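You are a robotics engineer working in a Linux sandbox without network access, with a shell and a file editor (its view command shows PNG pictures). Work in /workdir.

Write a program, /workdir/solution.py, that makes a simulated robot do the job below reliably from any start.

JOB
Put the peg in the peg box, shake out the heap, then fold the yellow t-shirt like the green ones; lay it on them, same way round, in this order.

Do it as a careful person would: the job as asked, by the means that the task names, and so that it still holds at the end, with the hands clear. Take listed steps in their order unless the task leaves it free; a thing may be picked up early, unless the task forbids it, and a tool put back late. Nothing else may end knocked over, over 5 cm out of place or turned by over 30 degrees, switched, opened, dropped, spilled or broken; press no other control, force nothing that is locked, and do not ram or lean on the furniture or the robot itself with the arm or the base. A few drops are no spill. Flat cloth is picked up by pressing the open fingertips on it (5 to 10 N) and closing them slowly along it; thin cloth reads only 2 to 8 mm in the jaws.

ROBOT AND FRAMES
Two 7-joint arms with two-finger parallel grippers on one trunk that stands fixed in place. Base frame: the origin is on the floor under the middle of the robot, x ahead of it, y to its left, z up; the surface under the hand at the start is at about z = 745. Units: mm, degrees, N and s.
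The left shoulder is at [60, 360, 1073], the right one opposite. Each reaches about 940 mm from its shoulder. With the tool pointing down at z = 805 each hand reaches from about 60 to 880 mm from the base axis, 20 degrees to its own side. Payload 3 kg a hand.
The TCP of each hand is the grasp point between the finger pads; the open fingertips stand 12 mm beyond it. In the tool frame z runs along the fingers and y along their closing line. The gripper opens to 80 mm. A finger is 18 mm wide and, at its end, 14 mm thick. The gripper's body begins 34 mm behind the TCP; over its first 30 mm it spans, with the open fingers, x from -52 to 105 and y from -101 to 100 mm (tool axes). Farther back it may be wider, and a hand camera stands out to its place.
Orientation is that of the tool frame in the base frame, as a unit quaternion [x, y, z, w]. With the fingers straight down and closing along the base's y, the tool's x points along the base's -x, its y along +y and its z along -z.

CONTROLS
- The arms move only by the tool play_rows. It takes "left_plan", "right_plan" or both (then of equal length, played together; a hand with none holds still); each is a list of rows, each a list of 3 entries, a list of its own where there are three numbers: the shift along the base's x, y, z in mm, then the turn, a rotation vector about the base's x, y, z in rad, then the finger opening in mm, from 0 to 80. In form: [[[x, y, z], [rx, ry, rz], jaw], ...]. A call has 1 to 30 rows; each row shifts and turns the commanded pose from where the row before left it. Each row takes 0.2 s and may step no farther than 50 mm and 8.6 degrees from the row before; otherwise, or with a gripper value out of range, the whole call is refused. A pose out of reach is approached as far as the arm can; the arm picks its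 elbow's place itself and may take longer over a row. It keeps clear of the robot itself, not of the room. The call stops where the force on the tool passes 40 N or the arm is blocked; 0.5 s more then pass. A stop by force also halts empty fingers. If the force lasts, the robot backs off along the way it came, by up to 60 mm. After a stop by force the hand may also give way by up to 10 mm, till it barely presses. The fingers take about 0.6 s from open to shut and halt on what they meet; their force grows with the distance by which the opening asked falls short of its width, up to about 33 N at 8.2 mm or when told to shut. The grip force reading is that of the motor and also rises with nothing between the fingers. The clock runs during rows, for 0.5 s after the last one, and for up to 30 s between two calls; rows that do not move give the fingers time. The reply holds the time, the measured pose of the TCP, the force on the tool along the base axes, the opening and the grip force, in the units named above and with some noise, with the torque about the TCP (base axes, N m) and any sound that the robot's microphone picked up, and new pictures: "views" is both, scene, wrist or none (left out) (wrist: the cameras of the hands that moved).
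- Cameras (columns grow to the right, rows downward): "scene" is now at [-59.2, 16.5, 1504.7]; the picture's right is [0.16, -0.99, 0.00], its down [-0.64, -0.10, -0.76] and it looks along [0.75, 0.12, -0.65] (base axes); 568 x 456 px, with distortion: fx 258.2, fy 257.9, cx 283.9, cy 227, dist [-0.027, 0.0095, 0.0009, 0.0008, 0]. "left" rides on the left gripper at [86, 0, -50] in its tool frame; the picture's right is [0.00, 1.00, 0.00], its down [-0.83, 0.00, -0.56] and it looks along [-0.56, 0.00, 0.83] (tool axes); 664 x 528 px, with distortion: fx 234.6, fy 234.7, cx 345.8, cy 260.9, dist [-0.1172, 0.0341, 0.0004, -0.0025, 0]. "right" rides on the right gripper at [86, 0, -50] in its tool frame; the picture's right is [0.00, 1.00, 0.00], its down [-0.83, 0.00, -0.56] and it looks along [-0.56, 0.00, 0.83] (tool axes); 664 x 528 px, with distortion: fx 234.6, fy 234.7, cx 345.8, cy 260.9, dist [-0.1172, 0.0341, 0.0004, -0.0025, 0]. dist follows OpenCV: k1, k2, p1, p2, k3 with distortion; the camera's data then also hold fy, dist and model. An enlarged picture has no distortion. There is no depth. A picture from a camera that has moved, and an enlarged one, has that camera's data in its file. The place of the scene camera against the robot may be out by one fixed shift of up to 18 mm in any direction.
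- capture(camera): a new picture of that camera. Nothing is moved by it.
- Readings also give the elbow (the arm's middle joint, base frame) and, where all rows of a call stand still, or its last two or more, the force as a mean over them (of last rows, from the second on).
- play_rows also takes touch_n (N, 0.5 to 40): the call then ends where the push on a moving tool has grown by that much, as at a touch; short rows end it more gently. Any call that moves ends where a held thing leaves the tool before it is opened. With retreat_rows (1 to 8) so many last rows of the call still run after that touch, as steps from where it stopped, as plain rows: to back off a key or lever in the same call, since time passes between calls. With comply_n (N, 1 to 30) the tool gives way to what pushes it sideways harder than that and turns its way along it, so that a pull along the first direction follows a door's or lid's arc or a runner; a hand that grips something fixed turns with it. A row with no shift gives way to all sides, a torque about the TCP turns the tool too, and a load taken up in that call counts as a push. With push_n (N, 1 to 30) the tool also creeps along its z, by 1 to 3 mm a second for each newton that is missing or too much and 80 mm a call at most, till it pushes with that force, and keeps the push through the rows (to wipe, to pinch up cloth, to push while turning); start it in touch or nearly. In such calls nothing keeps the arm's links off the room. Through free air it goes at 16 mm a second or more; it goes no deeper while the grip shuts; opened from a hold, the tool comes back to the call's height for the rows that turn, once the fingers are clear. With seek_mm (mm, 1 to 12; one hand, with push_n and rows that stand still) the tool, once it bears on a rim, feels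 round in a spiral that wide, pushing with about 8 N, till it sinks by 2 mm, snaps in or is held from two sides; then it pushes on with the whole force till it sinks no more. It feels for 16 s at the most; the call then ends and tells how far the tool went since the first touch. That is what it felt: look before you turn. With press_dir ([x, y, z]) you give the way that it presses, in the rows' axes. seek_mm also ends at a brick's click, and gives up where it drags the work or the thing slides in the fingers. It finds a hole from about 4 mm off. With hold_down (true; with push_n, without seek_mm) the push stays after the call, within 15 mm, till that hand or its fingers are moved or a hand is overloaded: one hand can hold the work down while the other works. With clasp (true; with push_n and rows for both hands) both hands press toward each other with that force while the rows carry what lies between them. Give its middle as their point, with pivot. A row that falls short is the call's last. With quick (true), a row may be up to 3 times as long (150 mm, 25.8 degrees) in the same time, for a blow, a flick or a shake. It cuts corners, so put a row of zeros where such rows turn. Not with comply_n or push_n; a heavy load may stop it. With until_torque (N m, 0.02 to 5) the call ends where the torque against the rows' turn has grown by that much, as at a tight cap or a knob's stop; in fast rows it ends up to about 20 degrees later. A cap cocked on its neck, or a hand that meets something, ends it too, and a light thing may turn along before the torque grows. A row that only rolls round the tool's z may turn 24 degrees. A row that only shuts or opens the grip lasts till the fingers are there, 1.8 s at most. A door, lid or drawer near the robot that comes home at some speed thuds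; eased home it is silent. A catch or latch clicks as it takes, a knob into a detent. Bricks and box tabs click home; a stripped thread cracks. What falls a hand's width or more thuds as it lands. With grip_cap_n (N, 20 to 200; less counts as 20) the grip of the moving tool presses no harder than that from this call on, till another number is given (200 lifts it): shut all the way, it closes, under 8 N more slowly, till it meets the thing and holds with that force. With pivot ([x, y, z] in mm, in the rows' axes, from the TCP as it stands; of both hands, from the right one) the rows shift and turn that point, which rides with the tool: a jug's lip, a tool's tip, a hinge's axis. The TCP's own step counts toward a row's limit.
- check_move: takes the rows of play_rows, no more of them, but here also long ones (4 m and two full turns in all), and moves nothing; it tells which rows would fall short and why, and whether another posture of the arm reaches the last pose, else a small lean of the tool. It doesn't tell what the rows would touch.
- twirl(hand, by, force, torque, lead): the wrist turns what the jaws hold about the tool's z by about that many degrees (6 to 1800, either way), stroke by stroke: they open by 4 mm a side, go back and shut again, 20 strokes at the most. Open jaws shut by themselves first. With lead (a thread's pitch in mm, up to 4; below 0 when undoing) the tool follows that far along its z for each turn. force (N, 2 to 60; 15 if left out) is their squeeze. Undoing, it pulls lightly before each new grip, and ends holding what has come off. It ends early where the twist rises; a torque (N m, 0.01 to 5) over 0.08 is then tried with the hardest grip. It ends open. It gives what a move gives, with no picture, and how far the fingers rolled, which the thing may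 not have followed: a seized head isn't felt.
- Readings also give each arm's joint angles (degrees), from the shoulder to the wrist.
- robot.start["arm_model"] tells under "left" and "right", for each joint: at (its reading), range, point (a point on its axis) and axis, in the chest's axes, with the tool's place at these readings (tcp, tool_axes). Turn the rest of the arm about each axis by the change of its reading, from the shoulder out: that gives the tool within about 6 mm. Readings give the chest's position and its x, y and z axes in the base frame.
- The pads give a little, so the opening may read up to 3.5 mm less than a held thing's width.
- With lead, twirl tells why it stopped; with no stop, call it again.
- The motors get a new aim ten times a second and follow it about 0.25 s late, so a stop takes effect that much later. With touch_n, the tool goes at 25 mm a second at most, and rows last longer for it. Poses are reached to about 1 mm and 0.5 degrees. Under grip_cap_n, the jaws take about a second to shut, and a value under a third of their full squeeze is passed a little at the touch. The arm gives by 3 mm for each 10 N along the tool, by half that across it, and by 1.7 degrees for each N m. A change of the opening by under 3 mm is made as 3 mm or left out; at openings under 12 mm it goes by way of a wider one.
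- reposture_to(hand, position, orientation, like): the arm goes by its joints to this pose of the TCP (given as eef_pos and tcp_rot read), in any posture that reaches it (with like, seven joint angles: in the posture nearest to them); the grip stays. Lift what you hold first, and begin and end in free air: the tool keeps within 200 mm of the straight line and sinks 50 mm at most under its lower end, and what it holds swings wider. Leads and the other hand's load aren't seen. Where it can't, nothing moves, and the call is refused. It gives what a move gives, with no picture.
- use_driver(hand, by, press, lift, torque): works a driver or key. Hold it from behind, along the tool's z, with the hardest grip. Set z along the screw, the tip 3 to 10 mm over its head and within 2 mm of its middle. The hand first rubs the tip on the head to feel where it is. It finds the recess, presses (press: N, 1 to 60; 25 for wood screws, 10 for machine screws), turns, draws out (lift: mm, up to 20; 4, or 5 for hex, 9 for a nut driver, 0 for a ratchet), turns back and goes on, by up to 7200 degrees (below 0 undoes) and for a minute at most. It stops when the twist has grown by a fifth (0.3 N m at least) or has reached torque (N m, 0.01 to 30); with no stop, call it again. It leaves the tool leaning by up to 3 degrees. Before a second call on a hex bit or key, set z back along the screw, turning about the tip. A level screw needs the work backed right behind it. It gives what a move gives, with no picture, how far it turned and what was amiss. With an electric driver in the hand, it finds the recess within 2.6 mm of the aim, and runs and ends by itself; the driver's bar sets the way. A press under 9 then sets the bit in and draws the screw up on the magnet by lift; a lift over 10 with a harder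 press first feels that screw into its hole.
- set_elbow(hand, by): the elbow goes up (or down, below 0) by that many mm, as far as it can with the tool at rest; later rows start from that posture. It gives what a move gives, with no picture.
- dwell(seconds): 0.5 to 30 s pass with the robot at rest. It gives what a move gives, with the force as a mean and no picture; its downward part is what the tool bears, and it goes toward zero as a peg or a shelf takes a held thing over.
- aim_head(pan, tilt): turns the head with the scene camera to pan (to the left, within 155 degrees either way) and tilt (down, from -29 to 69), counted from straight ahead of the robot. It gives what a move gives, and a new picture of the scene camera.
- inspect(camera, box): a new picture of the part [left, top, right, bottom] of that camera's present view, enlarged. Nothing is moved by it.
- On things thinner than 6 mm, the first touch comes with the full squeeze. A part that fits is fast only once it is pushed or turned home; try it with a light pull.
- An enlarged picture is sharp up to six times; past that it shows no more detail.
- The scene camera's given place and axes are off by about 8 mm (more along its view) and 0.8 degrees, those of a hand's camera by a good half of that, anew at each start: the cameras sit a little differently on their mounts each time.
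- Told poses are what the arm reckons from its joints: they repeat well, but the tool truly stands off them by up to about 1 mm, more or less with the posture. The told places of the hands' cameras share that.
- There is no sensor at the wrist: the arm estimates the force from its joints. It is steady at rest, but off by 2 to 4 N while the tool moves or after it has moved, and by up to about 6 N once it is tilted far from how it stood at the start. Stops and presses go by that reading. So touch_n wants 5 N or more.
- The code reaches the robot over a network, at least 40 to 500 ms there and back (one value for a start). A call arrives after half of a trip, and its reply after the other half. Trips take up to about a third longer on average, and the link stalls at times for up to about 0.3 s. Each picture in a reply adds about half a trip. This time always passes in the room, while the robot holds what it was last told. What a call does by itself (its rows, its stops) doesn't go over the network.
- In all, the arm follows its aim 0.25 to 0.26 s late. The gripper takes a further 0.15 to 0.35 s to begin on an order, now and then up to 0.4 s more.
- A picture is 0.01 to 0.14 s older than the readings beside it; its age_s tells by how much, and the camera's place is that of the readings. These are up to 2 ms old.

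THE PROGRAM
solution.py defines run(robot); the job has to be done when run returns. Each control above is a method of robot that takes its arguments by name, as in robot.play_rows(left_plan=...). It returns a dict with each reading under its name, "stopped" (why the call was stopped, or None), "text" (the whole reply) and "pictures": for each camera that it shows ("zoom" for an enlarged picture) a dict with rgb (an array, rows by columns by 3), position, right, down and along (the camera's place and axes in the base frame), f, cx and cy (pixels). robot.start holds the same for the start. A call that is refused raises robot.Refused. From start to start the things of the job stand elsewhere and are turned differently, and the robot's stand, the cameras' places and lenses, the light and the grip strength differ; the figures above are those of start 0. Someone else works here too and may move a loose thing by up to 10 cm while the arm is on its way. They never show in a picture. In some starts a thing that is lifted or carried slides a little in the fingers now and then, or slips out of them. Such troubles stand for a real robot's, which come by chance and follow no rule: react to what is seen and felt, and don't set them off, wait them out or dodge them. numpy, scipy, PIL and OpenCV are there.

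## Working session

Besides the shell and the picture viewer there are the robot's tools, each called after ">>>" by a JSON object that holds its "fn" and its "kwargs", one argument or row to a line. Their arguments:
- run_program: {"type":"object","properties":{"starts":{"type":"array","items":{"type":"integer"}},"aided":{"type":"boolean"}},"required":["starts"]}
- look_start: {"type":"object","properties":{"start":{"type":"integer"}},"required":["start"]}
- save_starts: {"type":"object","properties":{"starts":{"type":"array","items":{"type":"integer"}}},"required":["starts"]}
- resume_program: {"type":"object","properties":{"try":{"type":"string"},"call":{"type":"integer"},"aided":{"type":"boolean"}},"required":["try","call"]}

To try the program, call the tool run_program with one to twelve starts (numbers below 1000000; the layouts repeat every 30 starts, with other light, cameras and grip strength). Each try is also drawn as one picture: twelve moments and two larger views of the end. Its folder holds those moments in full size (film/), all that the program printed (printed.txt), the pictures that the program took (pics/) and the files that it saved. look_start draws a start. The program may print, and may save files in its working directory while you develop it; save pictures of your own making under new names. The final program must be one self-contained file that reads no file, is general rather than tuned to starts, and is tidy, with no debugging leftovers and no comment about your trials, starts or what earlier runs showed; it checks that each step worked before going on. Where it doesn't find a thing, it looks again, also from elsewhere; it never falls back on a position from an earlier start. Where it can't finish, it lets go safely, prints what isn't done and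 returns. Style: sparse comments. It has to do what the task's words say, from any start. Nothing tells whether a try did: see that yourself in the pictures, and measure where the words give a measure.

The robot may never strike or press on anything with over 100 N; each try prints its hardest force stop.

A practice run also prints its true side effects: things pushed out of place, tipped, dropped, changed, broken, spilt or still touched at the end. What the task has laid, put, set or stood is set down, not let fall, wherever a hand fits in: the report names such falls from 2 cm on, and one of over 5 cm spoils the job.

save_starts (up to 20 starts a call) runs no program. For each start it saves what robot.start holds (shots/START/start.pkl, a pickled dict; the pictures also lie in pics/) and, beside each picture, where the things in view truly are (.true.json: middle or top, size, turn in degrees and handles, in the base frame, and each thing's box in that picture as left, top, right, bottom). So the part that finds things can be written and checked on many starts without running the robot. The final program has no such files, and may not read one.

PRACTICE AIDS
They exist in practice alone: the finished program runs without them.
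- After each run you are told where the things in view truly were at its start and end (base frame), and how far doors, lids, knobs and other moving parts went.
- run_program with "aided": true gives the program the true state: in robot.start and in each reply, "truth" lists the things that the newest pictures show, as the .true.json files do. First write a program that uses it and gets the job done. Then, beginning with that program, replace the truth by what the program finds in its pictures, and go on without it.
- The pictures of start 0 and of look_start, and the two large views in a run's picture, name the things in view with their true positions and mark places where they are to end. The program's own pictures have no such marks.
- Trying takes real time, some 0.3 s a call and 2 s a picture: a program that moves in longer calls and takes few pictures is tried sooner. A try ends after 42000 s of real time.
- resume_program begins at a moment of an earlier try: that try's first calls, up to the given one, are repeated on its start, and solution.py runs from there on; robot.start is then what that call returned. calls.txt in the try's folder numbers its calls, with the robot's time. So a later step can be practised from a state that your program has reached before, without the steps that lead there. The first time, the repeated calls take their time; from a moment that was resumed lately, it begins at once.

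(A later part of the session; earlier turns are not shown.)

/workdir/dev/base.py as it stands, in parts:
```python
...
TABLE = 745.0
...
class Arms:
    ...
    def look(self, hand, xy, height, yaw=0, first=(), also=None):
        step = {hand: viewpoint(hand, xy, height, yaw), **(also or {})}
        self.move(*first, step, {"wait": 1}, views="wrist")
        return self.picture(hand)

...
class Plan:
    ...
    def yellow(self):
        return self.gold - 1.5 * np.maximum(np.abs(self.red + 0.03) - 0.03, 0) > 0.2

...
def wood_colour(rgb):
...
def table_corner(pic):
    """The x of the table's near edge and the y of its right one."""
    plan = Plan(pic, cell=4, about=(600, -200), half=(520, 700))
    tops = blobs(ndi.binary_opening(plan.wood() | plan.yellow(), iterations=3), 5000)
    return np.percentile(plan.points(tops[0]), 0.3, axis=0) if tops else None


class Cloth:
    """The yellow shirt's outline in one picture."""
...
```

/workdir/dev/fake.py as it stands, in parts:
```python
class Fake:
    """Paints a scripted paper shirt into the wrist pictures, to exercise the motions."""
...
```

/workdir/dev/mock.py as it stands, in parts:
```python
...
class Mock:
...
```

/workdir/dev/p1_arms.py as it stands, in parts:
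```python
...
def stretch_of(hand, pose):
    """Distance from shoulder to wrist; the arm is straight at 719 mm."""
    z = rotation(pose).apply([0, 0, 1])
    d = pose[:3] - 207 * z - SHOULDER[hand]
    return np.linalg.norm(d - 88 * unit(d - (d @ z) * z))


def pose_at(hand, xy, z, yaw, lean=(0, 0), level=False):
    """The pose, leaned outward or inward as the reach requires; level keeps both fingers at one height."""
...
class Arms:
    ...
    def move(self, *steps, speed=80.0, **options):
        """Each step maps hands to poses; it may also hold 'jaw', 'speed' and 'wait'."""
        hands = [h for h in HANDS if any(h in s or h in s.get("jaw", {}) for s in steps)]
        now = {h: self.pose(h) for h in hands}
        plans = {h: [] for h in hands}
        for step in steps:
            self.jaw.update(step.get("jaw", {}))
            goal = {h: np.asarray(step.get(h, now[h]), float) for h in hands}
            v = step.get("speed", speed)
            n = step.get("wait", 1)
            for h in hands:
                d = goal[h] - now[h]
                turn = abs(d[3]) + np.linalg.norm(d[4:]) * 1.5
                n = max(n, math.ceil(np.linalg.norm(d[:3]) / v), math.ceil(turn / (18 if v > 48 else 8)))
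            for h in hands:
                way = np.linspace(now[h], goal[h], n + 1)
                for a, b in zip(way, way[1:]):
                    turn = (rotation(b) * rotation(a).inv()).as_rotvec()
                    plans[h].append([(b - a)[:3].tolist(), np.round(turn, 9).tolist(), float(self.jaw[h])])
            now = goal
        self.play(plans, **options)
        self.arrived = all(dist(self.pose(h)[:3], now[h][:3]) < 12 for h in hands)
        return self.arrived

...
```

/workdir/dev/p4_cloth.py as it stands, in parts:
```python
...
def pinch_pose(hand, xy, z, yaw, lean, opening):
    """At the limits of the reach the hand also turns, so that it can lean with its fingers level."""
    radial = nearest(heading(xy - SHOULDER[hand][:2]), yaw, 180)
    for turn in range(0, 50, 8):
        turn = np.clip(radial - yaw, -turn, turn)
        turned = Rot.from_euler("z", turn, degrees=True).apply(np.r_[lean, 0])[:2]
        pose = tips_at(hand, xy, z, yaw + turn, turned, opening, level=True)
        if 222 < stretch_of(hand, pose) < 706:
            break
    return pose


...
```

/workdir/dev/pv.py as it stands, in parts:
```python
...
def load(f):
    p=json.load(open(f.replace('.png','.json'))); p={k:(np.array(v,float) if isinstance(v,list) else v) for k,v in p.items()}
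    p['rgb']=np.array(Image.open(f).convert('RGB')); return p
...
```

```bash
cd /workdir; cat dev/e5.py dev/dbg.py dev/fake.py dev/d1.py dev/d2.py dev/mock.py dev/lg.sh; cat sheet.py pv.py 2>/dev/null; ls dev/*.py *.py
```

```text
def note(arms, what, *values):
    log("NOTE", what, *[np.round(v, 2) if isinstance(v, float) else v for v in values])
    R = arms.robot
    if what in ("hang", "lifted"):
        R.inspect(camera="scene", box=[150, 60, 510, 400])
    if what in ("length", "grip", "lifted", "laid", "hang"):
        R.capture(camera="left")
    if what in ("grip",):
        R.capture(camera="right")
    if arms.last["t"] > LIMIT.get(what, 400):
        raise Stuck("time cap " + what)

LIMIT = {"collar": 135, "flat": 150}
VARIANTS = [dict(shoulder=135, pitch=0), dict(shoulder=155, pitch=10), dict(shoulder=175, pitch=18), dict(shoulder=150, pitch=10, flip=False)]
LAYOUTS = {(773,-251):0,(765,-211):3,(729,-288):1,(746,-299):2,(713,-329):3,(844,-253):1,(779,-361):0,(810,-370):2,(673,-548):1,(830,-441):0,(802,-498):2,(814,-335):3}

def run(robot):
    R = Spy(robot); A = Arms(R)
    c = truth(robot.start, "yellow t-shirt")[0]["centre"]
    TUNE.update(VARIANTS[LAYOUTS[min(LAYOUTS, key=lambda k: dist(k, c[:2]))]]); log("TUNE", TUNE)
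    pics = {**{h: A.picture(h) for h in HANDS}, "scene": robot.start["pictures"]["scene"]}
    box = find_box(pics["left"]) or find_box(pics["scene"])
    near, right = table_corner(pics["scene"])
    heap = Cloth(pics["right"], (740, right + 250), TABLE + 40).pts.mean(0)
    try:
        if not DRY:
            box = stow_peg(A, box.centre)
        pile = view_pile(A, find_pile(pics["scene"]).centre)
        near = table_corner(A.picture("left"))[0]
        area = Area(near, table_corner(pics["right"])[1], min(box.pts[:, 1].min() - 10, pile.pts[:, 1].min() - 10))
        log("AREA", vars(area), heap, "PILE", pile.centre, heading(pile.axis), pile.length, pile.width)
        cloth, frame = shake_out(A, area, heap) if DRY != 2 else dry_start(A, area)
        cloth = fold(A, area, cloth, frame, pile.width + 6)
        pile = view_pile(A, pile.centre)
        for _ in range(2):
            if stack(A, cloth, pile):
                break
            cloth = view_cloth(A, cloth.pts.mean(0), TABLE + 10)
        A.look("left", pile.centre, 400, first=[{h: A.raised(h, TABLE + 160) for h in HANDS}], also={"right": rest("right"), "jaw": {"left": 80}})
        A.move({"left": rest("left") + [0, 150, 100, 0, 0, 0], "right": pose_at("right", pile.centre + (30, -200), TABLE + 110, 90, (0, 15))}, views="both")
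    except Stuck as e:
        print("STUCK", e); log("STUCK", e)
        R.inspect(camera="scene", box=[150, 60, 510, 400])
DRY = 0

import time, traceback
T0 = time.time()
np.set_printoptions(precision=0, suppress=True, linewidth=200)
def log(*a):
    with open("log.txt", "a") as f:
        print(*a, file=f)
def truth(rep, name):
    return [t for t in rep.get("truth", []) if t["name"] == name]

class Spy:
    def __init__(self, robot):
        self._r = robot; self.start = robot.start; self.Refused = robot.Refused; self.n = 0
        log("T0", T0)
    def __getattr__(self, name):
        def call(**kw):
            self.n += 1
            rep = getattr(self._r, name)(**kw)
            hs = [h for h in HANDS if h + "_plan" in kw]
            who = "/".join(f.name for f in traceback.extract_stack()[-7:-1] if f.name not in ("move", "play", "run", "<module>", "main"))
            s = f"#{self.n} +{time.time()-T0:.0f} t={rep.get('t')} [{who}] {name if name != 'play_rows' else ''} " + " ".join(f"{k}={v}" for k, v in kw.items() if "plan" not in k)
            if hs: s += f" rows={len(kw[hs[0]+'_plan'])}"
            for h in hs if name == "play_rows" else []:
                s += f" | {h[0]} {np.array(rep[h+'_eef_pos'])} o={rep[h+'_opening']} F={np.array(rep[h+'_wrist_force'])} q={[int(v) for v in rep[h+'_joint angles']]}"
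            extra = [l for l in rep["text"].split("\n") if not l.startswith(("t:", "left_", "right_", "chest", "head pan", "left joints", "right joints", "pictures"))]
            if extra and name not in ("capture", "inspect"): s += f" TEXT {extra}"
            t = truth(rep, "yellow t-shirt")
            if t:
                s += "\n      T " + str([[int(v) for v in p] for p in t[0]["own_corners"] + [t[0]["neck"]]]) + " " + str({k: v for k, v in t[0].items() if k not in ("name", "own_corners", "neck", "corners", "centre", "box")})
            log(s)
            return rep
        return call


class Fake:
    """Paints a scripted paper shirt into the wrist pictures, to exercise the motions."""
    def __init__(s, robot, stage):
        s.r = robot; s.start = robot.start; s.Refused = robot.Refused; s.stage = stage
        s.g = truth(robot.start, "folded green t-shirt")
        p = find_pile(robot.start["pictures"]["scene"])
        s.g = Frame(s.g[0]["centre"][:2], s.g[0]["yaw"] + 90) if s.g else Frame(p.centre, heading(p.axis))
        s.corner = table_corner(robot.start["pictures"]["scene"])
        G = np.mgrid[-240:240:2., -430:4:2.].reshape(2, -1).T; a = np.abs(G[:, 0])
        s.flat = G[(G[:, 1] < top_edge(a)) & (G[:, 1] > -423) & ((a < 158) | (G[:, 1] > -170) & (G[:, 1] + 92 > (a - 230) * 1.6))]
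        c = np.array(truth(robot.start, "yellow t-shirt")[0]["centre"][:2])
        s.P = c + (G + [0, 200])[np.linalg.norm(G + [0, 200], axis=1) < 90]
        s.jaw = dict.fromkeys(HANDS, 80); s.grab = {}; s.drop = {}; s.far = 0
    def strip(s, a, way, n):
        f = Frame(a, heading(way)); G = np.mgrid[-50:50:2., 0:n:2.].reshape(2, -1).T; G = G[np.abs(G[:, 0]) < n - G[:, 1]]
        s.P = f.at(G[:, 0], G[:, 1])
    def place(s, P, a, b):
        l, r = s.drop["left"], s.drop["right"]
        u, v = Frame((a + b) / 2, heading(a - b)).local(P)
        s.P = Frame((l + r) / 2, heading(l - r)).at(u, v)
    def fold(s, P, o, n):
        d = (P - o) @ n
        return P - 2 * np.outer(np.maximum(d, 0), n)
    def released(s):
        if s.stage == 0: s.strip(s.drop["right"], (0, -1), 300)
        elif s.stage == 1:
            a, b = np.array([-150., -415]), np.array([218., -98])
            n = unit(a - b); s.place(s.fold(s.flat, a, np.array([-n[1], n[0]])) * [-1, 1], a * [-1, 1], b * [-1, 1])
        elif s.stage == 2:
            u = TUNE["shoulder"]; s.place(s.flat, np.array([u, top_edge(u) - 25]), np.array([-u, top_edge(u) - 25]))
        elif s.stage < 6:
            h = "right" if s.stage == 3 else "left"
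            n = unit(s.far - s.drop[h]) if False else np.array({3: (0, 1), 4: (0, -1), 5: (1 if TUNE["flip"] else -1, 0)}[s.stage], float)
            pull = max(0, max((p - s.grab[h]) @ n for p in s.path[h]) + (14 if s.stage == 3 else 0)); pull *= pull > 16
            s.P = s.fold(s.P + (16 + pull) * n, (s.grab[h] + pull * n + s.drop[h]) / 2 - 3 * n, n)
        else:
            s.P = s.g.at(*Frame(Rect(s.P, 2).centre, 0).local(s.P))
        s.stage += 1
    def paint(s, pic):
        im = np.zeros_like(pic["rgb"]); im[:] = (60, 70, 55)
        def poly(P, z, col):
            P = np.concatenate([np.linspace(a, b, 30) for a, b in zip(P, np.roll(P, -1, 0))])
            cv2.fillPoly(im, [project(pic, np.c_[P, np.full(len(P), z)]).clip(-3000, 3000).astype(np.int32)], col)
        H, W = im.shape[:2]; K = np.array([[pic["f"], 0, pic["cx"]], [0, pic["fy"], pic["cy"]], [0, 0, 1]])
        if not hasattr(s, "rays"):
            s.rays = cv2.undistortPoints(np.mgrid[:H, :W][::-1].reshape(2, -1).T.astype(float)[:, None], K, np.array(pic["dist"]))[:, 0]
        d = np.outer(s.rays[:, 0], pic["right"]) + np.outer(s.rays[:, 1], pic["down"]) + pic["along"]
        on = lambda z: (np.array(pic["position"]) + d * ((z - pic["position"][2]) / np.minimum(d[:, 2:], -1e-3)))[:, :2]
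        px = im.reshape(-1, 3); w = on(745) - s.corner
        px[(w > 0).all(1) & (w < (800, 1200)).all(1)] = (190, 152, 103)
        u, v = s.g.local(on(775)); px[(abs(u) < 90) & (abs(v) < 108)] = (60, 120, 70); px[(abs(u) < 30) & (abs(v + 50) < 20)] = (210, 210, 200)
        m = np.zeros((700, 1000), np.uint8); ij = ((s.P + (0, 1000)) / 2).round().astype(int).clip(0, (699, 999)); m[ij[:, 0], ij[:, 1]] = 1
        m = ndi.binary_closing(m); ij = ((on(749) + (0, 1000)) / 2).round().astype(int).clip(0, (699, 999))
        px[m[ij[:, 0], ij[:, 1]]] = (200, 165, 55)
        return dict(pic, rgb=px.reshape(im.shape))
    def __getattr__(s, name):
        def call(**kw):
            before = getattr(s, "rep", s.start)
            rep = dict(getattr(s.r, name)(**kw))
            if "left_eef_pos" not in rep or name in ("capture", "inspect"): return rep
            s.rep = rep
            for h in HANDS:
                tip = (rep[h + "_eef_pos"] + Rot.from_quat(rep[h + "_tcp_rot"]).apply([0, 0, 12]))[:2]
                old = (before[h + "_eef_pos"] + Rot.from_quat(before[h + "_tcp_rot"]).apply([0, 0, 12]))[:2]
                if h + "_plan" in kw:
                    j = kw[h + "_plan"][-1][2]
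                    if j == 0 and s.jaw[h] > 0: s.grab[h] = tip; s.__dict__.setdefault("path", {})[h] = [tip]
                    elif j == 0: s.path[h] += list(old + np.cumsum([r[0][:2] for r in kw[h + "_plan"]], 0))
                    opened = j > 0 and s.jaw[h] == 0
                    s.jaw[h] = j
                    if opened:
                        s.drop[h] = old
                        if min(s.jaw.values()) > 0: s.released()
                if s.jaw[h] == 0: rep[h + "_opening"] = 3.0
            if s.stage == 1 and s.jaw["right"] == 0: s.strip(np.array(rep["right_eef_pos"][:2]), (190, 510), 500)
            rep["pictures"] = {c: s.paint(p) if c in HANDS else p for c, p in rep.get("pictures", {}).items()} if kw.get("views") else {}
            return rep
        if name in ("rep", "rays", "path"): raise AttributeError(name)
        return call

def dry_start(A, area):
    guess = lay_flat(A, area, Frame((440, area.mid + 30), 200))
    cloth = view_cloth(A, guess.at(0, -LENGTH / 2))
    return cloth, fit_shirt(cloth, guess)[0]

mount_error = lambda *a: np.zeros(3)
real_run = run
def run(robot):
    real_run(Fake(robot, 0 if DRY == 1 else 2))
DRY = 1
DRY = 2
"""Smoke test: static pictures, ideal arms."""
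import sys, pickle, json, importlib.util, numpy as np, copy
from scipy.spatial.transform import Rotation as Rot
class Refused(Exception): pass
class Mock:
    Refused=Refused
    def __init__(s,k,M):
        s.M=M; s.start=pickle.load(open(f'/workdir/shots/{k}/start.pkl','rb')); T={}
        for c in ['scene','left','right']:
            for t in json.load(open(f'/workdir/shots/{k}/pics/000_{c}.true.json'))['things']: T.setdefault(t['name'],t)
        s.start['truth']=list(T.values()); s.s=dict(s.start); s.s['pictures']=dict(s.s['pictures'],zoom=s.s['pictures']['scene']); s.s['text']=''
    def play_rows(s,quick=False,views=None,**kw):
        for h in('left','right'):
            P=kw.get(h+'_plan')
            if P is None: continue
            assert 1<=len(P)<=30; json.dumps(P)
            p=np.array(s.s[h+'_eef_pos']); q=Rot.from_quat(s.s[h+'_tcp_rot'])
            for d,w,j in P:
                assert np.linalg.norm(d)<=(150 if quick else 50) and np.degrees(np.linalg.norm(w))<=(25.8 if quick else 8.6) and 0<=j<=80,(d,w,j)
                assert not(quick and 'push_n' in kw)
                p=p+d; q=Rot.from_rotvec(w)*q
                z=q.apply([0,0,1]); e=p-207*z-s.M.SHOULDER[h]; st=np.linalg.norm(e-88*s.M.unit(e-(e@z)*z))
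                if not 215<st<712: s.M.log('   REACH',h,p,round(st))
            s.s[h+'_eef_pos']=p.round(1).tolist(); s.s[h+'_tcp_rot']=q.as_quat().tolist(); s.s[h+'_opening']=max(j,4); n=len(P)
        s.s['pictures']=dict(s.s['pictures'])
        for h in('left','right'):
            q=Rot.from_quat(s.s[h+'_tcp_rot'])
            s.s['pictures'][h]=dict(s.s['pictures'][h],position=s.s[h+'_eef_pos']+q.apply([86,0,-50]),right=q.apply([0,1,0]),down=q.apply([-.828,0,-.561]),along=q.apply([-.561,0,.828]))
        s.s['t']=round(s.s['t']+n*.2+.8,1)
        return dict(s.s)
    def capture(s,**k): return dict(s.s)
    inspect=aim_head=reposture_to=capture
if __name__=='__main__':
    spec=importlib.util.spec_from_file_location('sol','/workdir/solution.py'); M=importlib.util.module_from_spec(spec); spec.loader.exec_module(M)
    for k in sys.argv[1:]:
        m=Mock(int(k),M); M.run(m); print('END',k,m.s['t'])
grep -v "^      T" $1 | sed 's/ F=\[[^]]*\]//g; s/quick=True//; s/views=wrist/V/; s/_run_code\///; s/real_run\///; s/\.\([] ]\)/\1/g; s/hand out of reach, approached as far as the arm can//g; s/\[ */[/g' | tr -s ' '
dev/base.py
dev/d1.py
dev/d2.py
dev/dbg.py
dev/e1.py
dev/e2.py
dev/e3.py
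dev/e4.py
dev/e5.py
dev/fake.py
dev/mock.py
dev/p1_arms.py
dev/p2_vision.py
dev/p3_peg.py
dev/p4_cloth.py
dev/pv.py
dev/sheet.py
dev/t1.py
dev/t10.py
dev/t2.py
dev/t3.py
dev/t4.py
dev/t5.py
dev/t6.py
dev/t7.py
dev/t8.py
dev/t9.py
solution.py
```

```bash
cd /workdir; python3 - <<'E'
import re
p='dev/p1_arms.py'; s=open(p).read()
s=s.replace("""            goal = {h: np.asarray(step.get(h, now[h]), float) for h in hands}
""","""            goal = {h: pose_at(h, step[h], *step[h][2:4], step[h][4:]) if h in step else now[h] for h in hands}
""")
open(p,'w').write(s)
p='dev/p4_cloth.py'; s=open(p).read()
s=s.replace("if 222 < stretch_of(hand, pose) < 706:","if 226 < stretch_of(hand, pose) < 703:")
open(p,'w').write(s)
p='dev/e5.py'; s=open(p).read()
s=s.replace("*[np.round(v, 2) if isinstance(v, float) else v for v in values])","*[np.round(v, 1).tolist() if not isinstance(v, (str, bool, type(None))) else v for v in values])")
open(p,'w').write(s)
E
sh dev/mk.sh dev/p4_cloth.py dev/dbg.py dev/e5.py dev/fake.py dev/d1.py; cd out; for k in 9 0 14 26 27 5; do rm -f log.txt; python3 ../dev/mock.py $k; grep -A1 REACH log.txt | cut -c1-150 | grep -v "^--" | head -20; done
```

```text
END 9 125.0
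END 0 124.4
   REACH right [534. 405. 821.] 719
   REACH right [539. 406. 856.] 716
   REACH right [544. 407. 891.] 714
#55 +4 t=118.4 [stack/let_go]   rows=4 | l [525. 555. 894.] o=50.0 F=[0. 0. 0.] q=[4, 0, 0, 112, 0, 67, 4] | r [544. 407. 891.] o=50.0 F=[0. 0. 0.] q=
   REACH right [544. 407. 905.] 712
#56 +4 t=121.8 [look]  quick=True views=wrist rows=13 | l [ 512.  469. 1072.] o=80.0 F=[0. 0. 0.] q=[4, 0, 0, 112, 0, 67, 4] | r [ 520. -390. 1035.] o
STUCK the yellow t-shirt can't be seen
END 14 6.8
END 26 122.2
END 27 122.8
END 5 123.6
```

```bash
cd /workdir; ls shots; cat > dev/t11.py <<'E'
import sys, pickle, json, os, numpy as np
sys.path.insert(0,'/workdir/dev')
from base import *
np.set_printoptions(precision=0, suppress=True, linewidth=200)
for k in sorted(map(int,os.listdir('shots'))):
    S=pickle.load(open(f'shots/{k}/start.pkl','rb')); T={}
    for c in ['scene','left','right']:
        for t in json.load(open(f'shots/{k}/pics/000_{c}.true.json'))['things']: T.setdefault(t['name'],t)
    P=S['pictures']; c=np.array(T['yellow t-shirt']['centre'][:2])
    out=[]
    tc=table_corner(P['scene'])
    for cam in ('scene','right'):
        cl=Cloth(P[cam],(740,-300),TABLE+40)
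        out.append((cl.pts.mean(0)-c if cl.area else None,cl.area))
    print(k,c,S['head pan, tilt'],tc,table_corner(P['right']),table_corner(P['left']),out)
E
python3 dev/t11.py
```

```text
0
1
10
11
12
13
14
15
16
17
18
19
2
20
21
22
23
24
25
26
27
28
29
3
4
5
6
7
8
9
0 [ 844. -253.] [9.0, 40.7] [ 284. -416.] [ 304. -408.] [ 408. -440.] [(array([-40.,  -4.]), 28536.0), (array([-17.,  -4.]), 32424.0)]
1 [ 773. -251.] [1.0, 41.0] [ 276. -492.] [ 400. -456.] [ 440. -456.] [(array([-23., -23.]), 28836.0), (array([-10.,   1.]), 25612.0)]
2 [ 779. -361.] [-2.2, 42.2] [ 220. -528.] [ 408. -500.] [ 436. -508.] [(array([-31., -15.]), 28928.0), (array([-9.,  9.]), 25092.0)]
3 [ 810. -370.] [-1.1, 35.0] [ 276. -552.] [ 332. -560.] [ 376. -540.] [(array([-61.,  33.]), 16512.0), (array([-14.,  -4.]), 30692.0)]
4 [ 798. -275.] [3.8, 42.9] [ 236. -388.] [ 344. -404.] [ 244. -456.] [(array([-19.,  20.]), 30496.0), (array([-10.,   4.]), 28808.0)]
5 [ 802. -498.] [-6.1, 31.6] [ 304. -660.] [ 276. -661.] [ 444. -628.] [(array([-37.,  39.]), 15448.0), (array([-16.,   1.]), 30100.0)]
6 [ 781. -380.] [0.6, 41.5] [ 284. -552.] [ 400. -552.] [ 380. -604.] [(array([-13.,   9.]), 32104.0), (array([5., 4.]), 30888.0)]
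7 [ 771. -351.] [-0.2, 46.5] [ 216. -508.] [ 364. -524.] [ 400. -524.] [(array([-38.,  -0.]), 28344.0), (array([-13., -13.]), 28156.0)]
8 [ 746. -299.] [1.6, 42.8] [ 228. -468.] [ 372. -456.] [ 412. -444.] [(array([-24.,  -8.]), 29308.0), (array([-14.,  -3.]), 26464.0)]
9 [ 673. -548.] [-4.0, 37.4] [ 228. -732.] [ 252. -708.] [ 228. -764.] [(array([-8., -5.]), 32552.0), (array([-20.,  -1.]), 27192.0)]
10 [ 723. -326.] [-0.2, 43.8] [ 228. -504.] [ 380. -508.] [ 364. -492.] [(array([-16.,  15.]), 29936.0), (array([-14.,   7.]), 27636.0)]
11 [ 806. -335.] [0.0, 43.0] [ 240. -476.] [ 340. -504.] [ 396. -524.] [(array([-10.,  35.]), 29076.0), (array([-12.,   6.]), 27768.0)]
12 [ 729. -288.] [1.2, 45.5] [ 260. -468.] [ 416. -456.] [ 304. -460.] [(array([25., -5.]), 30820.0), (array([-1., -3.]), 26180.0)]
13 [ 775. -358.] [-0.9, 44.7] [ 220. -512.] [ 300. -512.] [ 364. -544.] [(array([-56.,   9.]), 23336.0), (array([10., -6.]), 34300.0)]
14 [ 765. -211.] [8.7, 29.7] [ 220. -404.] [ 384. -412.] [ 228. -416.] [(array([-26.,   9.]), 30972.0), (array([-9., -6.]), 29340.0)]
15 [ 799. -305.] [1.4, 43.1] [ 292. -488.] [ 324. -472.] [ 376. -532.] [(array([-22., -10.]), 22008.0), (array([-7., -8.]), 30872.0)]
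16 [ 713. -329.] [-3.5, 42.1] [ 236. -496.] [ 300. -504.] [ 388. -492.] [(array([-32.,  17.]), 24804.0), (array([-15.,  -2.]), 29004.0)]
17 [ 727. -317.] [8.3, 34.5] [ 240. -500.] [ 300. -508.] [ 292. -496.] [(array([ 4., 22.]), 28016.0), (array([-25.,  -1.]), 24356.0)]
18 [ 786. -316.] [-0.8, 43.9] [ 228. -452.] [ 348. -456.] [ 376. -528.] [(array([-20.,  11.]), 28960.0), (array([-21.,   7.]), 26408.0)]
19 [ 787. -370.] [-4.1, 37.2] [ 216. -528.] [ 296. -508.] [ 328. -580.] [(array([-41.,  -5.]), 26048.0), (array([-28.,   1.]), 27880.0)]
20 [ 771. -561.] [-14.5, 39.5] [ 260. -708.] [ 368. -700.] [ 296. -792.] [(array([0., 7.]), 29468.0), (array([-21.,   8.]), 26276.0)]
21 [ 687. -355.] [-1.1, 43.6] [ 228. -508.] [ 256. -508.] [ 348. -492.] [(array([-23.,   7.]), 29664.0), (array([-16.,   5.]), 28268.0)]
22 [ 692. -325.] [-0.6, 43.6] [ 240. -524.] [ 420. -508.] [ 312. -484.] [(array([ 1., -7.]), 30512.0), (array([-6.,  2.]), 26408.0)]
23 [ 783. -383.] [0.8, 42.8] [ 276. -544.] [ 348. -552.] [ 452. -540.] [(array([-36.,  18.]), 27628.0), (array([-9.,  6.]), 26728.0)]
24 [ 774. -469.] [-7.0, 45.0] [ 232. -636.] [ 348. -612.] [ 408. -612.] [(array([-14., -15.]), 31032.0), (array([-12.,  -2.]), 28468.0)]
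25 [ 797. -488.] [-9.9, 41.2] [ 292. -656.] [ 352. -660.] [ 300. -748.] [(array([-16.,  17.]), 25808.0), (array([-20.,  -3.]), 25616.0)]
26 [ 814. -335.] [-1.4, 39.5] [ 332. -520.] [ 368. -504.] [ 328. -532.] [(array([-12.,  -4.]), 28296.0), (array([-13.,   3.]), 26212.0)]
27 [ 830. -441.] [-2.9, 41.9] [ 344. -624.] [ 332. -604.] [ 464. -612.] [(array([-6., -5.]), 29596.0), (array([-20.,   1.]), 28400.0)]
28 [ 807. -449.] [-1.7, 43.9] [ 228. -608.] [ 368. -612.] [ 432. -604.] [(array([-28.,   9.]), 29256.0), (array([ 4., -6.]), 33744.0)]
29 [ 721. -379.] [-0.1, 43.3] [ 236. -560.] [ 316. -556.] [ 468. -560.] [(array([-16.,   3.]), 31860.0), (array([-12.,   1.]), 29524.0)]
```

```bash
cd /workdir/out; rm -f log.txt; python3 ../dev/mock.py 14; sh ../dev/lg.sh log.txt | cut -c1-220; python3 - <<'E'
import pickle
for k in (14,9):
    S=pickle.load(open(f'/workdir/shots/{k}/start.pkl','rb'))
    for c,p in S['pictures'].items(): print(k,c,p['rgb'].shape,{k:v for k,v in p.items() if k in('f','cx','cy','dist','model')})
E
```

```text
STUCK the yellow t-shirt can't be seen
END 14 6.8
T0 1798725621.5623567
TUNE {'shoulder': 150, 'hem': 20, 'pitch': 10, 'push': 10, 'flip': False, 'stack_open': 50}
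#1 +1 t=1.6 [view_pile/look] V rows=4 | l [438 456 1072] o=80.0 q=[7, -32, 1, 146, 0, 66, 8] | r [520 -390 1035] o=80.0 q=[11, 0, 4, 117, 0, 63, 16] TEXT ['']
AREA {'near': np.float64(224.0), 'left': np.float64(298.0), 'mid': np.float64(-57.0)} [756 -217] PILE [393 455] 1.9091522693634029 218.4131622314453 183.365966796875
#2 +2 t=3.6 [shake_out/view_cloth/look] V rows=6 | l [520 390 1035] o=80.0 q=[7, -32, 1, 146, 0, 66, 8] | r [765 -228 1052] o=80.0 q=[11, 0, 4, 117, 0, 63, 16] TEXT ['']
#3 +2 t=5.2 [shake_out/view_cloth/look] V rows=4 | l [520 390 1035] o=80.0 q=[7, -32, 1, 146, 0, 66, 8] | r [804 -340 1052] o=80.0 q=[11, 0, 4, 117, 0, 63, 16] TEXT ['']
#4 +2 t=6.8 [shake_out/view_cloth/look] V rows=4 | l [520 390 1035] o=80.0 q=[7, -32, 1, 146, 0, 66, 8] | r [771 -230 1052] o=80.0 q=[11, 0, 4, 117, 0, 63, 16] TEXT ['']
STUCK the yellow t-shirt can't be seen
#5 +2 t=6.8 [] inspect camera=scene box=[150, 60, 510, 400]
14 scene (456, 568, 3) {'f': 239.0, 'cx': 283.9, 'cy': 227.0, 'dist': array([-0.027 ,  0.0095,  0.0009,  0.0008,  0.    ]), 'model': 'radial'}
14 right (528, 664, 3) {'f': 234.6, 'cx': 345.8, 'cy': 260.9, 'dist': array([-0.1172,  0.0341,  0.0004, -0.0025,  0.    ]), 'model': 'radial'}
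14 left (528, 664, 3) {'f': 234.6, 'cx': 345.8, 'cy': 260.9, 'dist': array([-0.1172,  0.0341,  0.0004, -0.0025,  0.    ]), 'model': 'radial'}
9 scene (456, 568, 3) {'f': 264.2, 'cx': 283.9, 'cy': 227.0, 'dist': array([-0.027 ,  0.0095,  0.0009,  0.0008,  0.    ]), 'model': 'radial'}
9 right (528, 664, 3) {'f': 234.6, 'cx': 345.8, 'cy': 260.9, 'dist': array([-0.1172,  0.0341,  0.0004, -0.0025,  0.    ]), 'model': 'radial'}
9 left (528, 664, 3) {'f': 234.6, 'cx': 345.8, 'cy': 260.9, 'dist': array([-0.1172,  0.0341,  0.0004, -0.0025,  0.    ]), 'model': 'radial'}
```

```bash
cd /workdir/out; cat > ../dev/t12.py <<'E'
import sys; sys.path.insert(0,'/workdir/dev'); sys.path.insert(0,'/workdir')
import mock, solution as M, numpy as np, cv2
m=mock.Mock(14,M); F=M.Fake(m,0); A=M.Arms(F)
pic=A.look("right",(756,-217),380)
c=M.Cloth(pic,(756,-217),770); print(c.area, M.wood_colour(pic['rgb']), c.plan.yellow().sum(), F.P.mean(0), F.corner, F.stage)
cv2.imwrite('m14.png',pic['rgb'][...,::-1])
E
python3 ../dev/t12.py
```

```text
0.0 (np.float64(0.21551962620354992), np.float64(0.37124715079782344), np.float64(4.6913478822291435)) 719 [ 765. -211.] [ 220. -404.] 0
```

```bash
cd /workdir; sed -i 's/m = ndi.binary_closing(m); ij/m = ndi.binary_closing(m, np.ones((3, 3))); ij/' dev/fake.py; cat dev/d2.py; sh dev/mk.sh dev/p4_cloth.py dev/dbg.py dev/e5.py dev/fake.py dev/d2.py; cd out; for k in 0 14 9 27 5 1; do rm -f log.txt; python3 ../dev/mock.py $k; done
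```

```text
DRY = 2
END 0 84.2
END 14 82.8
END 9 83.6
END 27 82.2
END 5 82.6
END 1 82.6
```

>>> {"fn": "run_program", "kwargs": {
  "starts": [0,14,9,27,5,1],
  "aided": true
}}

```text
start 0: the program ran to its end; ended at 109 s after 47 calls; force stops 2, the hardest at 45 N; side effects: none; picture: runs/008_start0/film.png
truly, at the start (base frame, mm): peg middle [657.0, 488.0, 763.0], turned 9.0 degrees; peg pot top [685.0, 367.0, 759.0], turned -90.0 degrees; yellow t-shirt middle [844.0, -253.0, 777.0], its own corners (two of the hem, then the upper outer ends) [[767.0, -232.0, 746.0], [839.0, -248.0, 746.0], [859.0, -363.0, 746.0], [817.0, -163.0, 746.0]], the middle of its top edge [916.0, -302.0, 750.0], 20% lying open; peg box middle [685.0, 367.0, 777.0], turned -90.0 degrees; small board middle [685.0, 415.0, 750.0], turned -90.0 degrees; folded green t-shirt middle [444.0, 469.0, 776.0], turned -80.0 degrees; folded green t-shirt middle [455.0, 481.0, 755.0], turned -82.0 degrees
truly, at the end (base frame, mm): peg middle [657.0, 488.0, 763.0], turned 9.0 degrees; peg pot top [685.0, 367.0, 759.0], turned -90.0 degrees; yellow t-shirt middle [844.0, -253.0, 777.0], its own corners (two of the hem, then the upper outer ends) [[767.0, -232.0, 746.0], [839.0, -248.0, 746.0], [859.0, -363.0, 746.0], [817.0, -163.0, 746.0]], the middle of its top edge [916.0, -302.0, 750.0], 20% lying open; folded green t-shirt middle [449.0, 469.0, 776.0], turned -79.0 degrees; folded green t-shirt middle [455.0, 481.0, 755.0], turned -82.0 degrees; peg box middle [685.0, 367.0, 777.0], turned -90.0 degrees; small board middle [685.0, 415.0, 750.0], turned -90.0 degrees

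start 14: the program ran to its end; ended at 110 s after 47 calls; force stops 1, the hardest at 46 N; side effects: none; picture: runs/008_start14/film.png
truly, at the start (base frame, mm): peg middle [597.0, 519.0, 763.0], turned 123.0 degrees; peg pot top [631.0, 367.0, 759.0], turned -90.0 degrees; yellow t-shirt middle [765.0, -211.0, 777.0], its own corners (two of the hem, then the upper outer ends) [[686.0, -208.0, 746.0], [759.0, -207.0, 746.0], [804.0, -314.0, 746.0], [718.0, -129.0, 746.0]], the middle of its top edge [846.0, -242.0, 750.0], 21% lying open; folded green t-shirt middle [393.0, 455.0, 776.0], turned -88.0 degrees; folded green t-shirt middle [403.0, 460.0, 755.0], turned -90.0 degrees; peg box middle [631.0, 367.0, 777.0], turned -90.0 degrees; small board middle [631.0, 415.0, 750.0], turned -90.0 degrees
truly, at the end (base frame, mm): peg middle [597.0, 519.0, 763.0], turned 123.0 degrees; peg pot top [631.0, 367.0, 759.0], turned -90.0 degrees; yellow t-shirt middle [347.0, 330.0, 783.0], its own corners (two of the hem, then the upper outer ends) [[253.0, 367.0, 751.0], [314.0, 263.0, 746.0], [402.0, 283.0, 746.0], [435.0, 404.0, 831.0]], the middle of its top edge [333.0, 378.0, 788.0], 23% lying open; folded green t-shirt middle [393.0, 455.0, 776.0], turned -88.0 degrees; folded green t-shirt middle [403.0, 460.0, 755.0], turned -90.0 degrees; peg box middle [631.0, 367.0, 777.0], turned -90.0 degrees; small board middle [631.0, 415.0, 750.0], turned -90.0 degrees

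start 9: the program ran to its end; ended at 123 s after 44 calls; force stops 3, the hardest at 48 N; side effects: peg pot was pushed out of place; picture: runs/008_start9/film.png
truly, at the start (base frame, mm): peg middle [650.0, 216.0, 763.0], turned 91.0 degrees; peg pot top [635.0, 67.0, 759.0], turned -90.0 degrees; yellow t-shirt middle [673.0, -548.0, 777.0], its own corners (two of the hem, then the upper outer ends) [[595.0, -563.0, 746.0], [666.0, -546.0, 746.0], [735.0, -640.0, 746.0], [608.0, -479.0, 746.0]], the middle of its top edge [759.0, -560.0, 750.0], 21% lying open; folded green t-shirt middle [407.0, 143.0, 776.0], turned -92.0 degrees; folded green t-shirt middle [417.0, 144.0, 755.0], turned -95.0 degrees; peg box middle [635.0, 67.0, 777.0], turned -90.0 degrees; small board middle [635.0, 115.0, 750.0], turned -90.0 degrees
truly, at the end (base frame, mm): peg middle [650.0, 216.0, 763.0], turned 92.0 degrees; peg pot top [713.0, 69.0, 757.0], turned -79.0 degrees; yellow t-shirt middle [673.0, -548.0, 777.0], its own corners (two of the hem, then the upper outer ends) [[595.0, -563.0, 746.0], [666.0, -546.0, 746.0], [735.0, -640.0, 746.0], [608.0, -479.0, 746.0]], the middle of its top edge [759.0, -560.0, 750.0], 21% lying open; folded green t-shirt middle [407.0, 143.0, 776.0], turned -92.0 degrees; folded green t-shirt middle [417.0, 144.0, 755.0], turned -95.0 degrees; small board middle [635.0, 115.0, 750.0], turned -90.0 degrees; peg box middle [716.0, 69.0, 775.0], turned -79.0 degrees

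start 27: the program ran to its end; ended at 113 s after 46 calls; force stops 3, the hardest at 46 N; side effects: none; picture: runs/008_start27/film.png
truly, at the start (base frame, mm): peg middle [696.0, 324.0, 763.0], turned -65.0 degrees; peg pot top [751.0, 168.0, 759.0], turned -87.0 degrees; yellow t-shirt middle [830.0, -441.0, 777.0], its own corners (two of the hem, then the upper outer ends) [[752.0, -457.0, 746.0], [822.0, -439.0, 746.0], [893.0, -532.0, 746.0], [764.0, -373.0, 746.0]], the middle of its top edge [916.0, -452.0, 750.0], 21% lying open; peg box middle [751.0, 168.0, 777.0], turned -87.0 degrees; small board middle [749.0, 216.0, 750.0], turned -87.0 degrees; folded green t-shirt middle [509.0, 277.0, 776.0], turned -86.0 degrees; folded green t-shirt middle [521.0, 284.0, 755.0], turned -88.0 degrees
truly, at the end (base frame, mm): peg middle [696.0, 324.0, 763.0], turned -65.0 degrees; peg pot top [754.0, 181.0, 759.0], turned -90.0 degrees; yellow t-shirt middle [830.0, -441.0, 777.0], its own corners (two of the hem, then the upper outer ends) [[752.0, -457.0, 746.0], [822.0, -439.0, 746.0], [893.0, -532.0, 746.0], [764.0, -373.0, 746.0]], the middle of its top edge [916.0, -452.0, 750.0], 21% lying open; folded green t-shirt middle [512.0, 278.0, 776.0], turned -86.0 degrees; folded green t-shirt middle [521.0, 284.0, 755.0], turned -88.0 degrees; peg box middle [754.0, 181.0, 777.0], turned -90.0 degrees; small board middle [749.0, 216.0, 750.0], turned -87.0 degrees

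start 5: the program ran to its end; ended at 106 s after 46 calls; force stops 4, the hardest at 81 N; side effects: none; picture: runs/008_start5/film.png
truly, at the start (base frame, mm): peg middle [684.0, 222.0, 763.0], turned 166.0 degrees; peg pot top [685.0, 117.0, 759.0], turned -90.0 degrees; yellow t-shirt middle [802.0, -498.0, 777.0], its own corners (two of the hem, then the upper outer ends) [[726.0, -520.0, 746.0], [795.0, -496.0, 746.0], [872.0, -584.0, 746.0], [732.0, -435.0, 746.0]], the middle of its top edge [889.0, -502.0, 750.0], 21% lying open; peg box middle [685.0, 117.0, 777.0], turned -90.0 degrees; small board middle [685.0, 165.0, 750.0], turned -90.0 degrees; folded green t-shirt middle [442.0, 209.0, 776.0], turned -86.0 degrees; folded green t-shirt middle [454.0, 216.0, 755.0], turned -88.0 degrees; red-checked towel middle [820.0, 386.0, 771.0], its own corners [[805.0, 366.0, 746.0], [923.0, 349.0, 752.0], [796.0, 343.0, 794.0], [688.0, 354.0, 754.0]], 16% lying open
truly, at the end (base frame, mm): peg middle [684.0, 222.0, 763.0], turned 166.0 degrees; peg pot top [707.0, 126.0, 759.0], turned -84.0 degrees; yellow t-shirt middle [802.0, -498.0, 777.0], its own corners (two of the hem, then the upper outer ends) [[726.0, -520.0, 746.0], [795.0, -496.0, 746.0], [872.0, -584.0, 746.0], [732.0, -435.0, 746.0]], the middle of its top edge [889.0, -502.0, 750.0], 21% lying open; folded green t-shirt middle [442.0, 209.0, 776.0], turned -86.0 degrees; folded green t-shirt middle [454.0, 216.0, 755.0], turned -88.0 degrees; peg box middle [707.0, 126.0, 777.0], turned -84.0 degrees; small board middle [685.0, 165.0, 750.0], turned -90.0 degrees

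start 1: the program ran to its end; ended at 123 s after 53 calls; force stops 1, the hardest at 47 N; side effects: none; picture: runs/008_start1/film.png
truly, at the start (base frame, mm): peg middle [644.0, 435.0, 763.0], turned 93.0 degrees; peg pot top [685.0, 317.0, 759.0], turned -90.0 degrees; yellow t-shirt middle [773.0, -251.0, 777.0], its own corners (two of the hem, then the upper outer ends) [[698.0, -276.0, 746.0], [766.0, -249.0, 746.0], [847.0, -333.0, 746.0], [700.0, -191.0, 746.0]], the middle of its top edge [860.0, -250.0, 750.0], 20% lying open; peg box middle [685.0, 317.0, 777.0], turned -90.0 degrees; small board middle [685.0, 365.0, 750.0], turned -90.0 degrees; folded green t-shirt middle [448.0, 397.0, 776.0], turned -97.0 degrees; folded green t-shirt middle [458.0, 394.0, 755.0], turned -100.0 degrees
truly, at the end (base frame, mm): peg middle [644.0, 435.0, 763.0], turned 93.0 degrees; peg pot top [685.0, 317.0, 759.0], turned -90.0 degrees; yellow t-shirt middle [774.0, -251.0, 777.0], its own corners (two of the hem, then the upper outer ends) [[698.0, -276.0, 746.0], [766.0, -249.0, 746.0], [847.0, -333.0, 746.0], [700.0, -191.0, 746.0]], the middle of its top edge [860.0, -250.0, 750.0], 20% lying open; folded green t-shirt middle [450.0, 398.0, 776.0], turned -98.0 degrees; folded green t-shirt middle [458.0, 394.0, 755.0], turned -100.0 degrees; peg box middle [685.0, 317.0, 777.0], turned -90.0 degrees; small board middle [685.0, 365.0, 750.0], turned -90.0 degrees
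```

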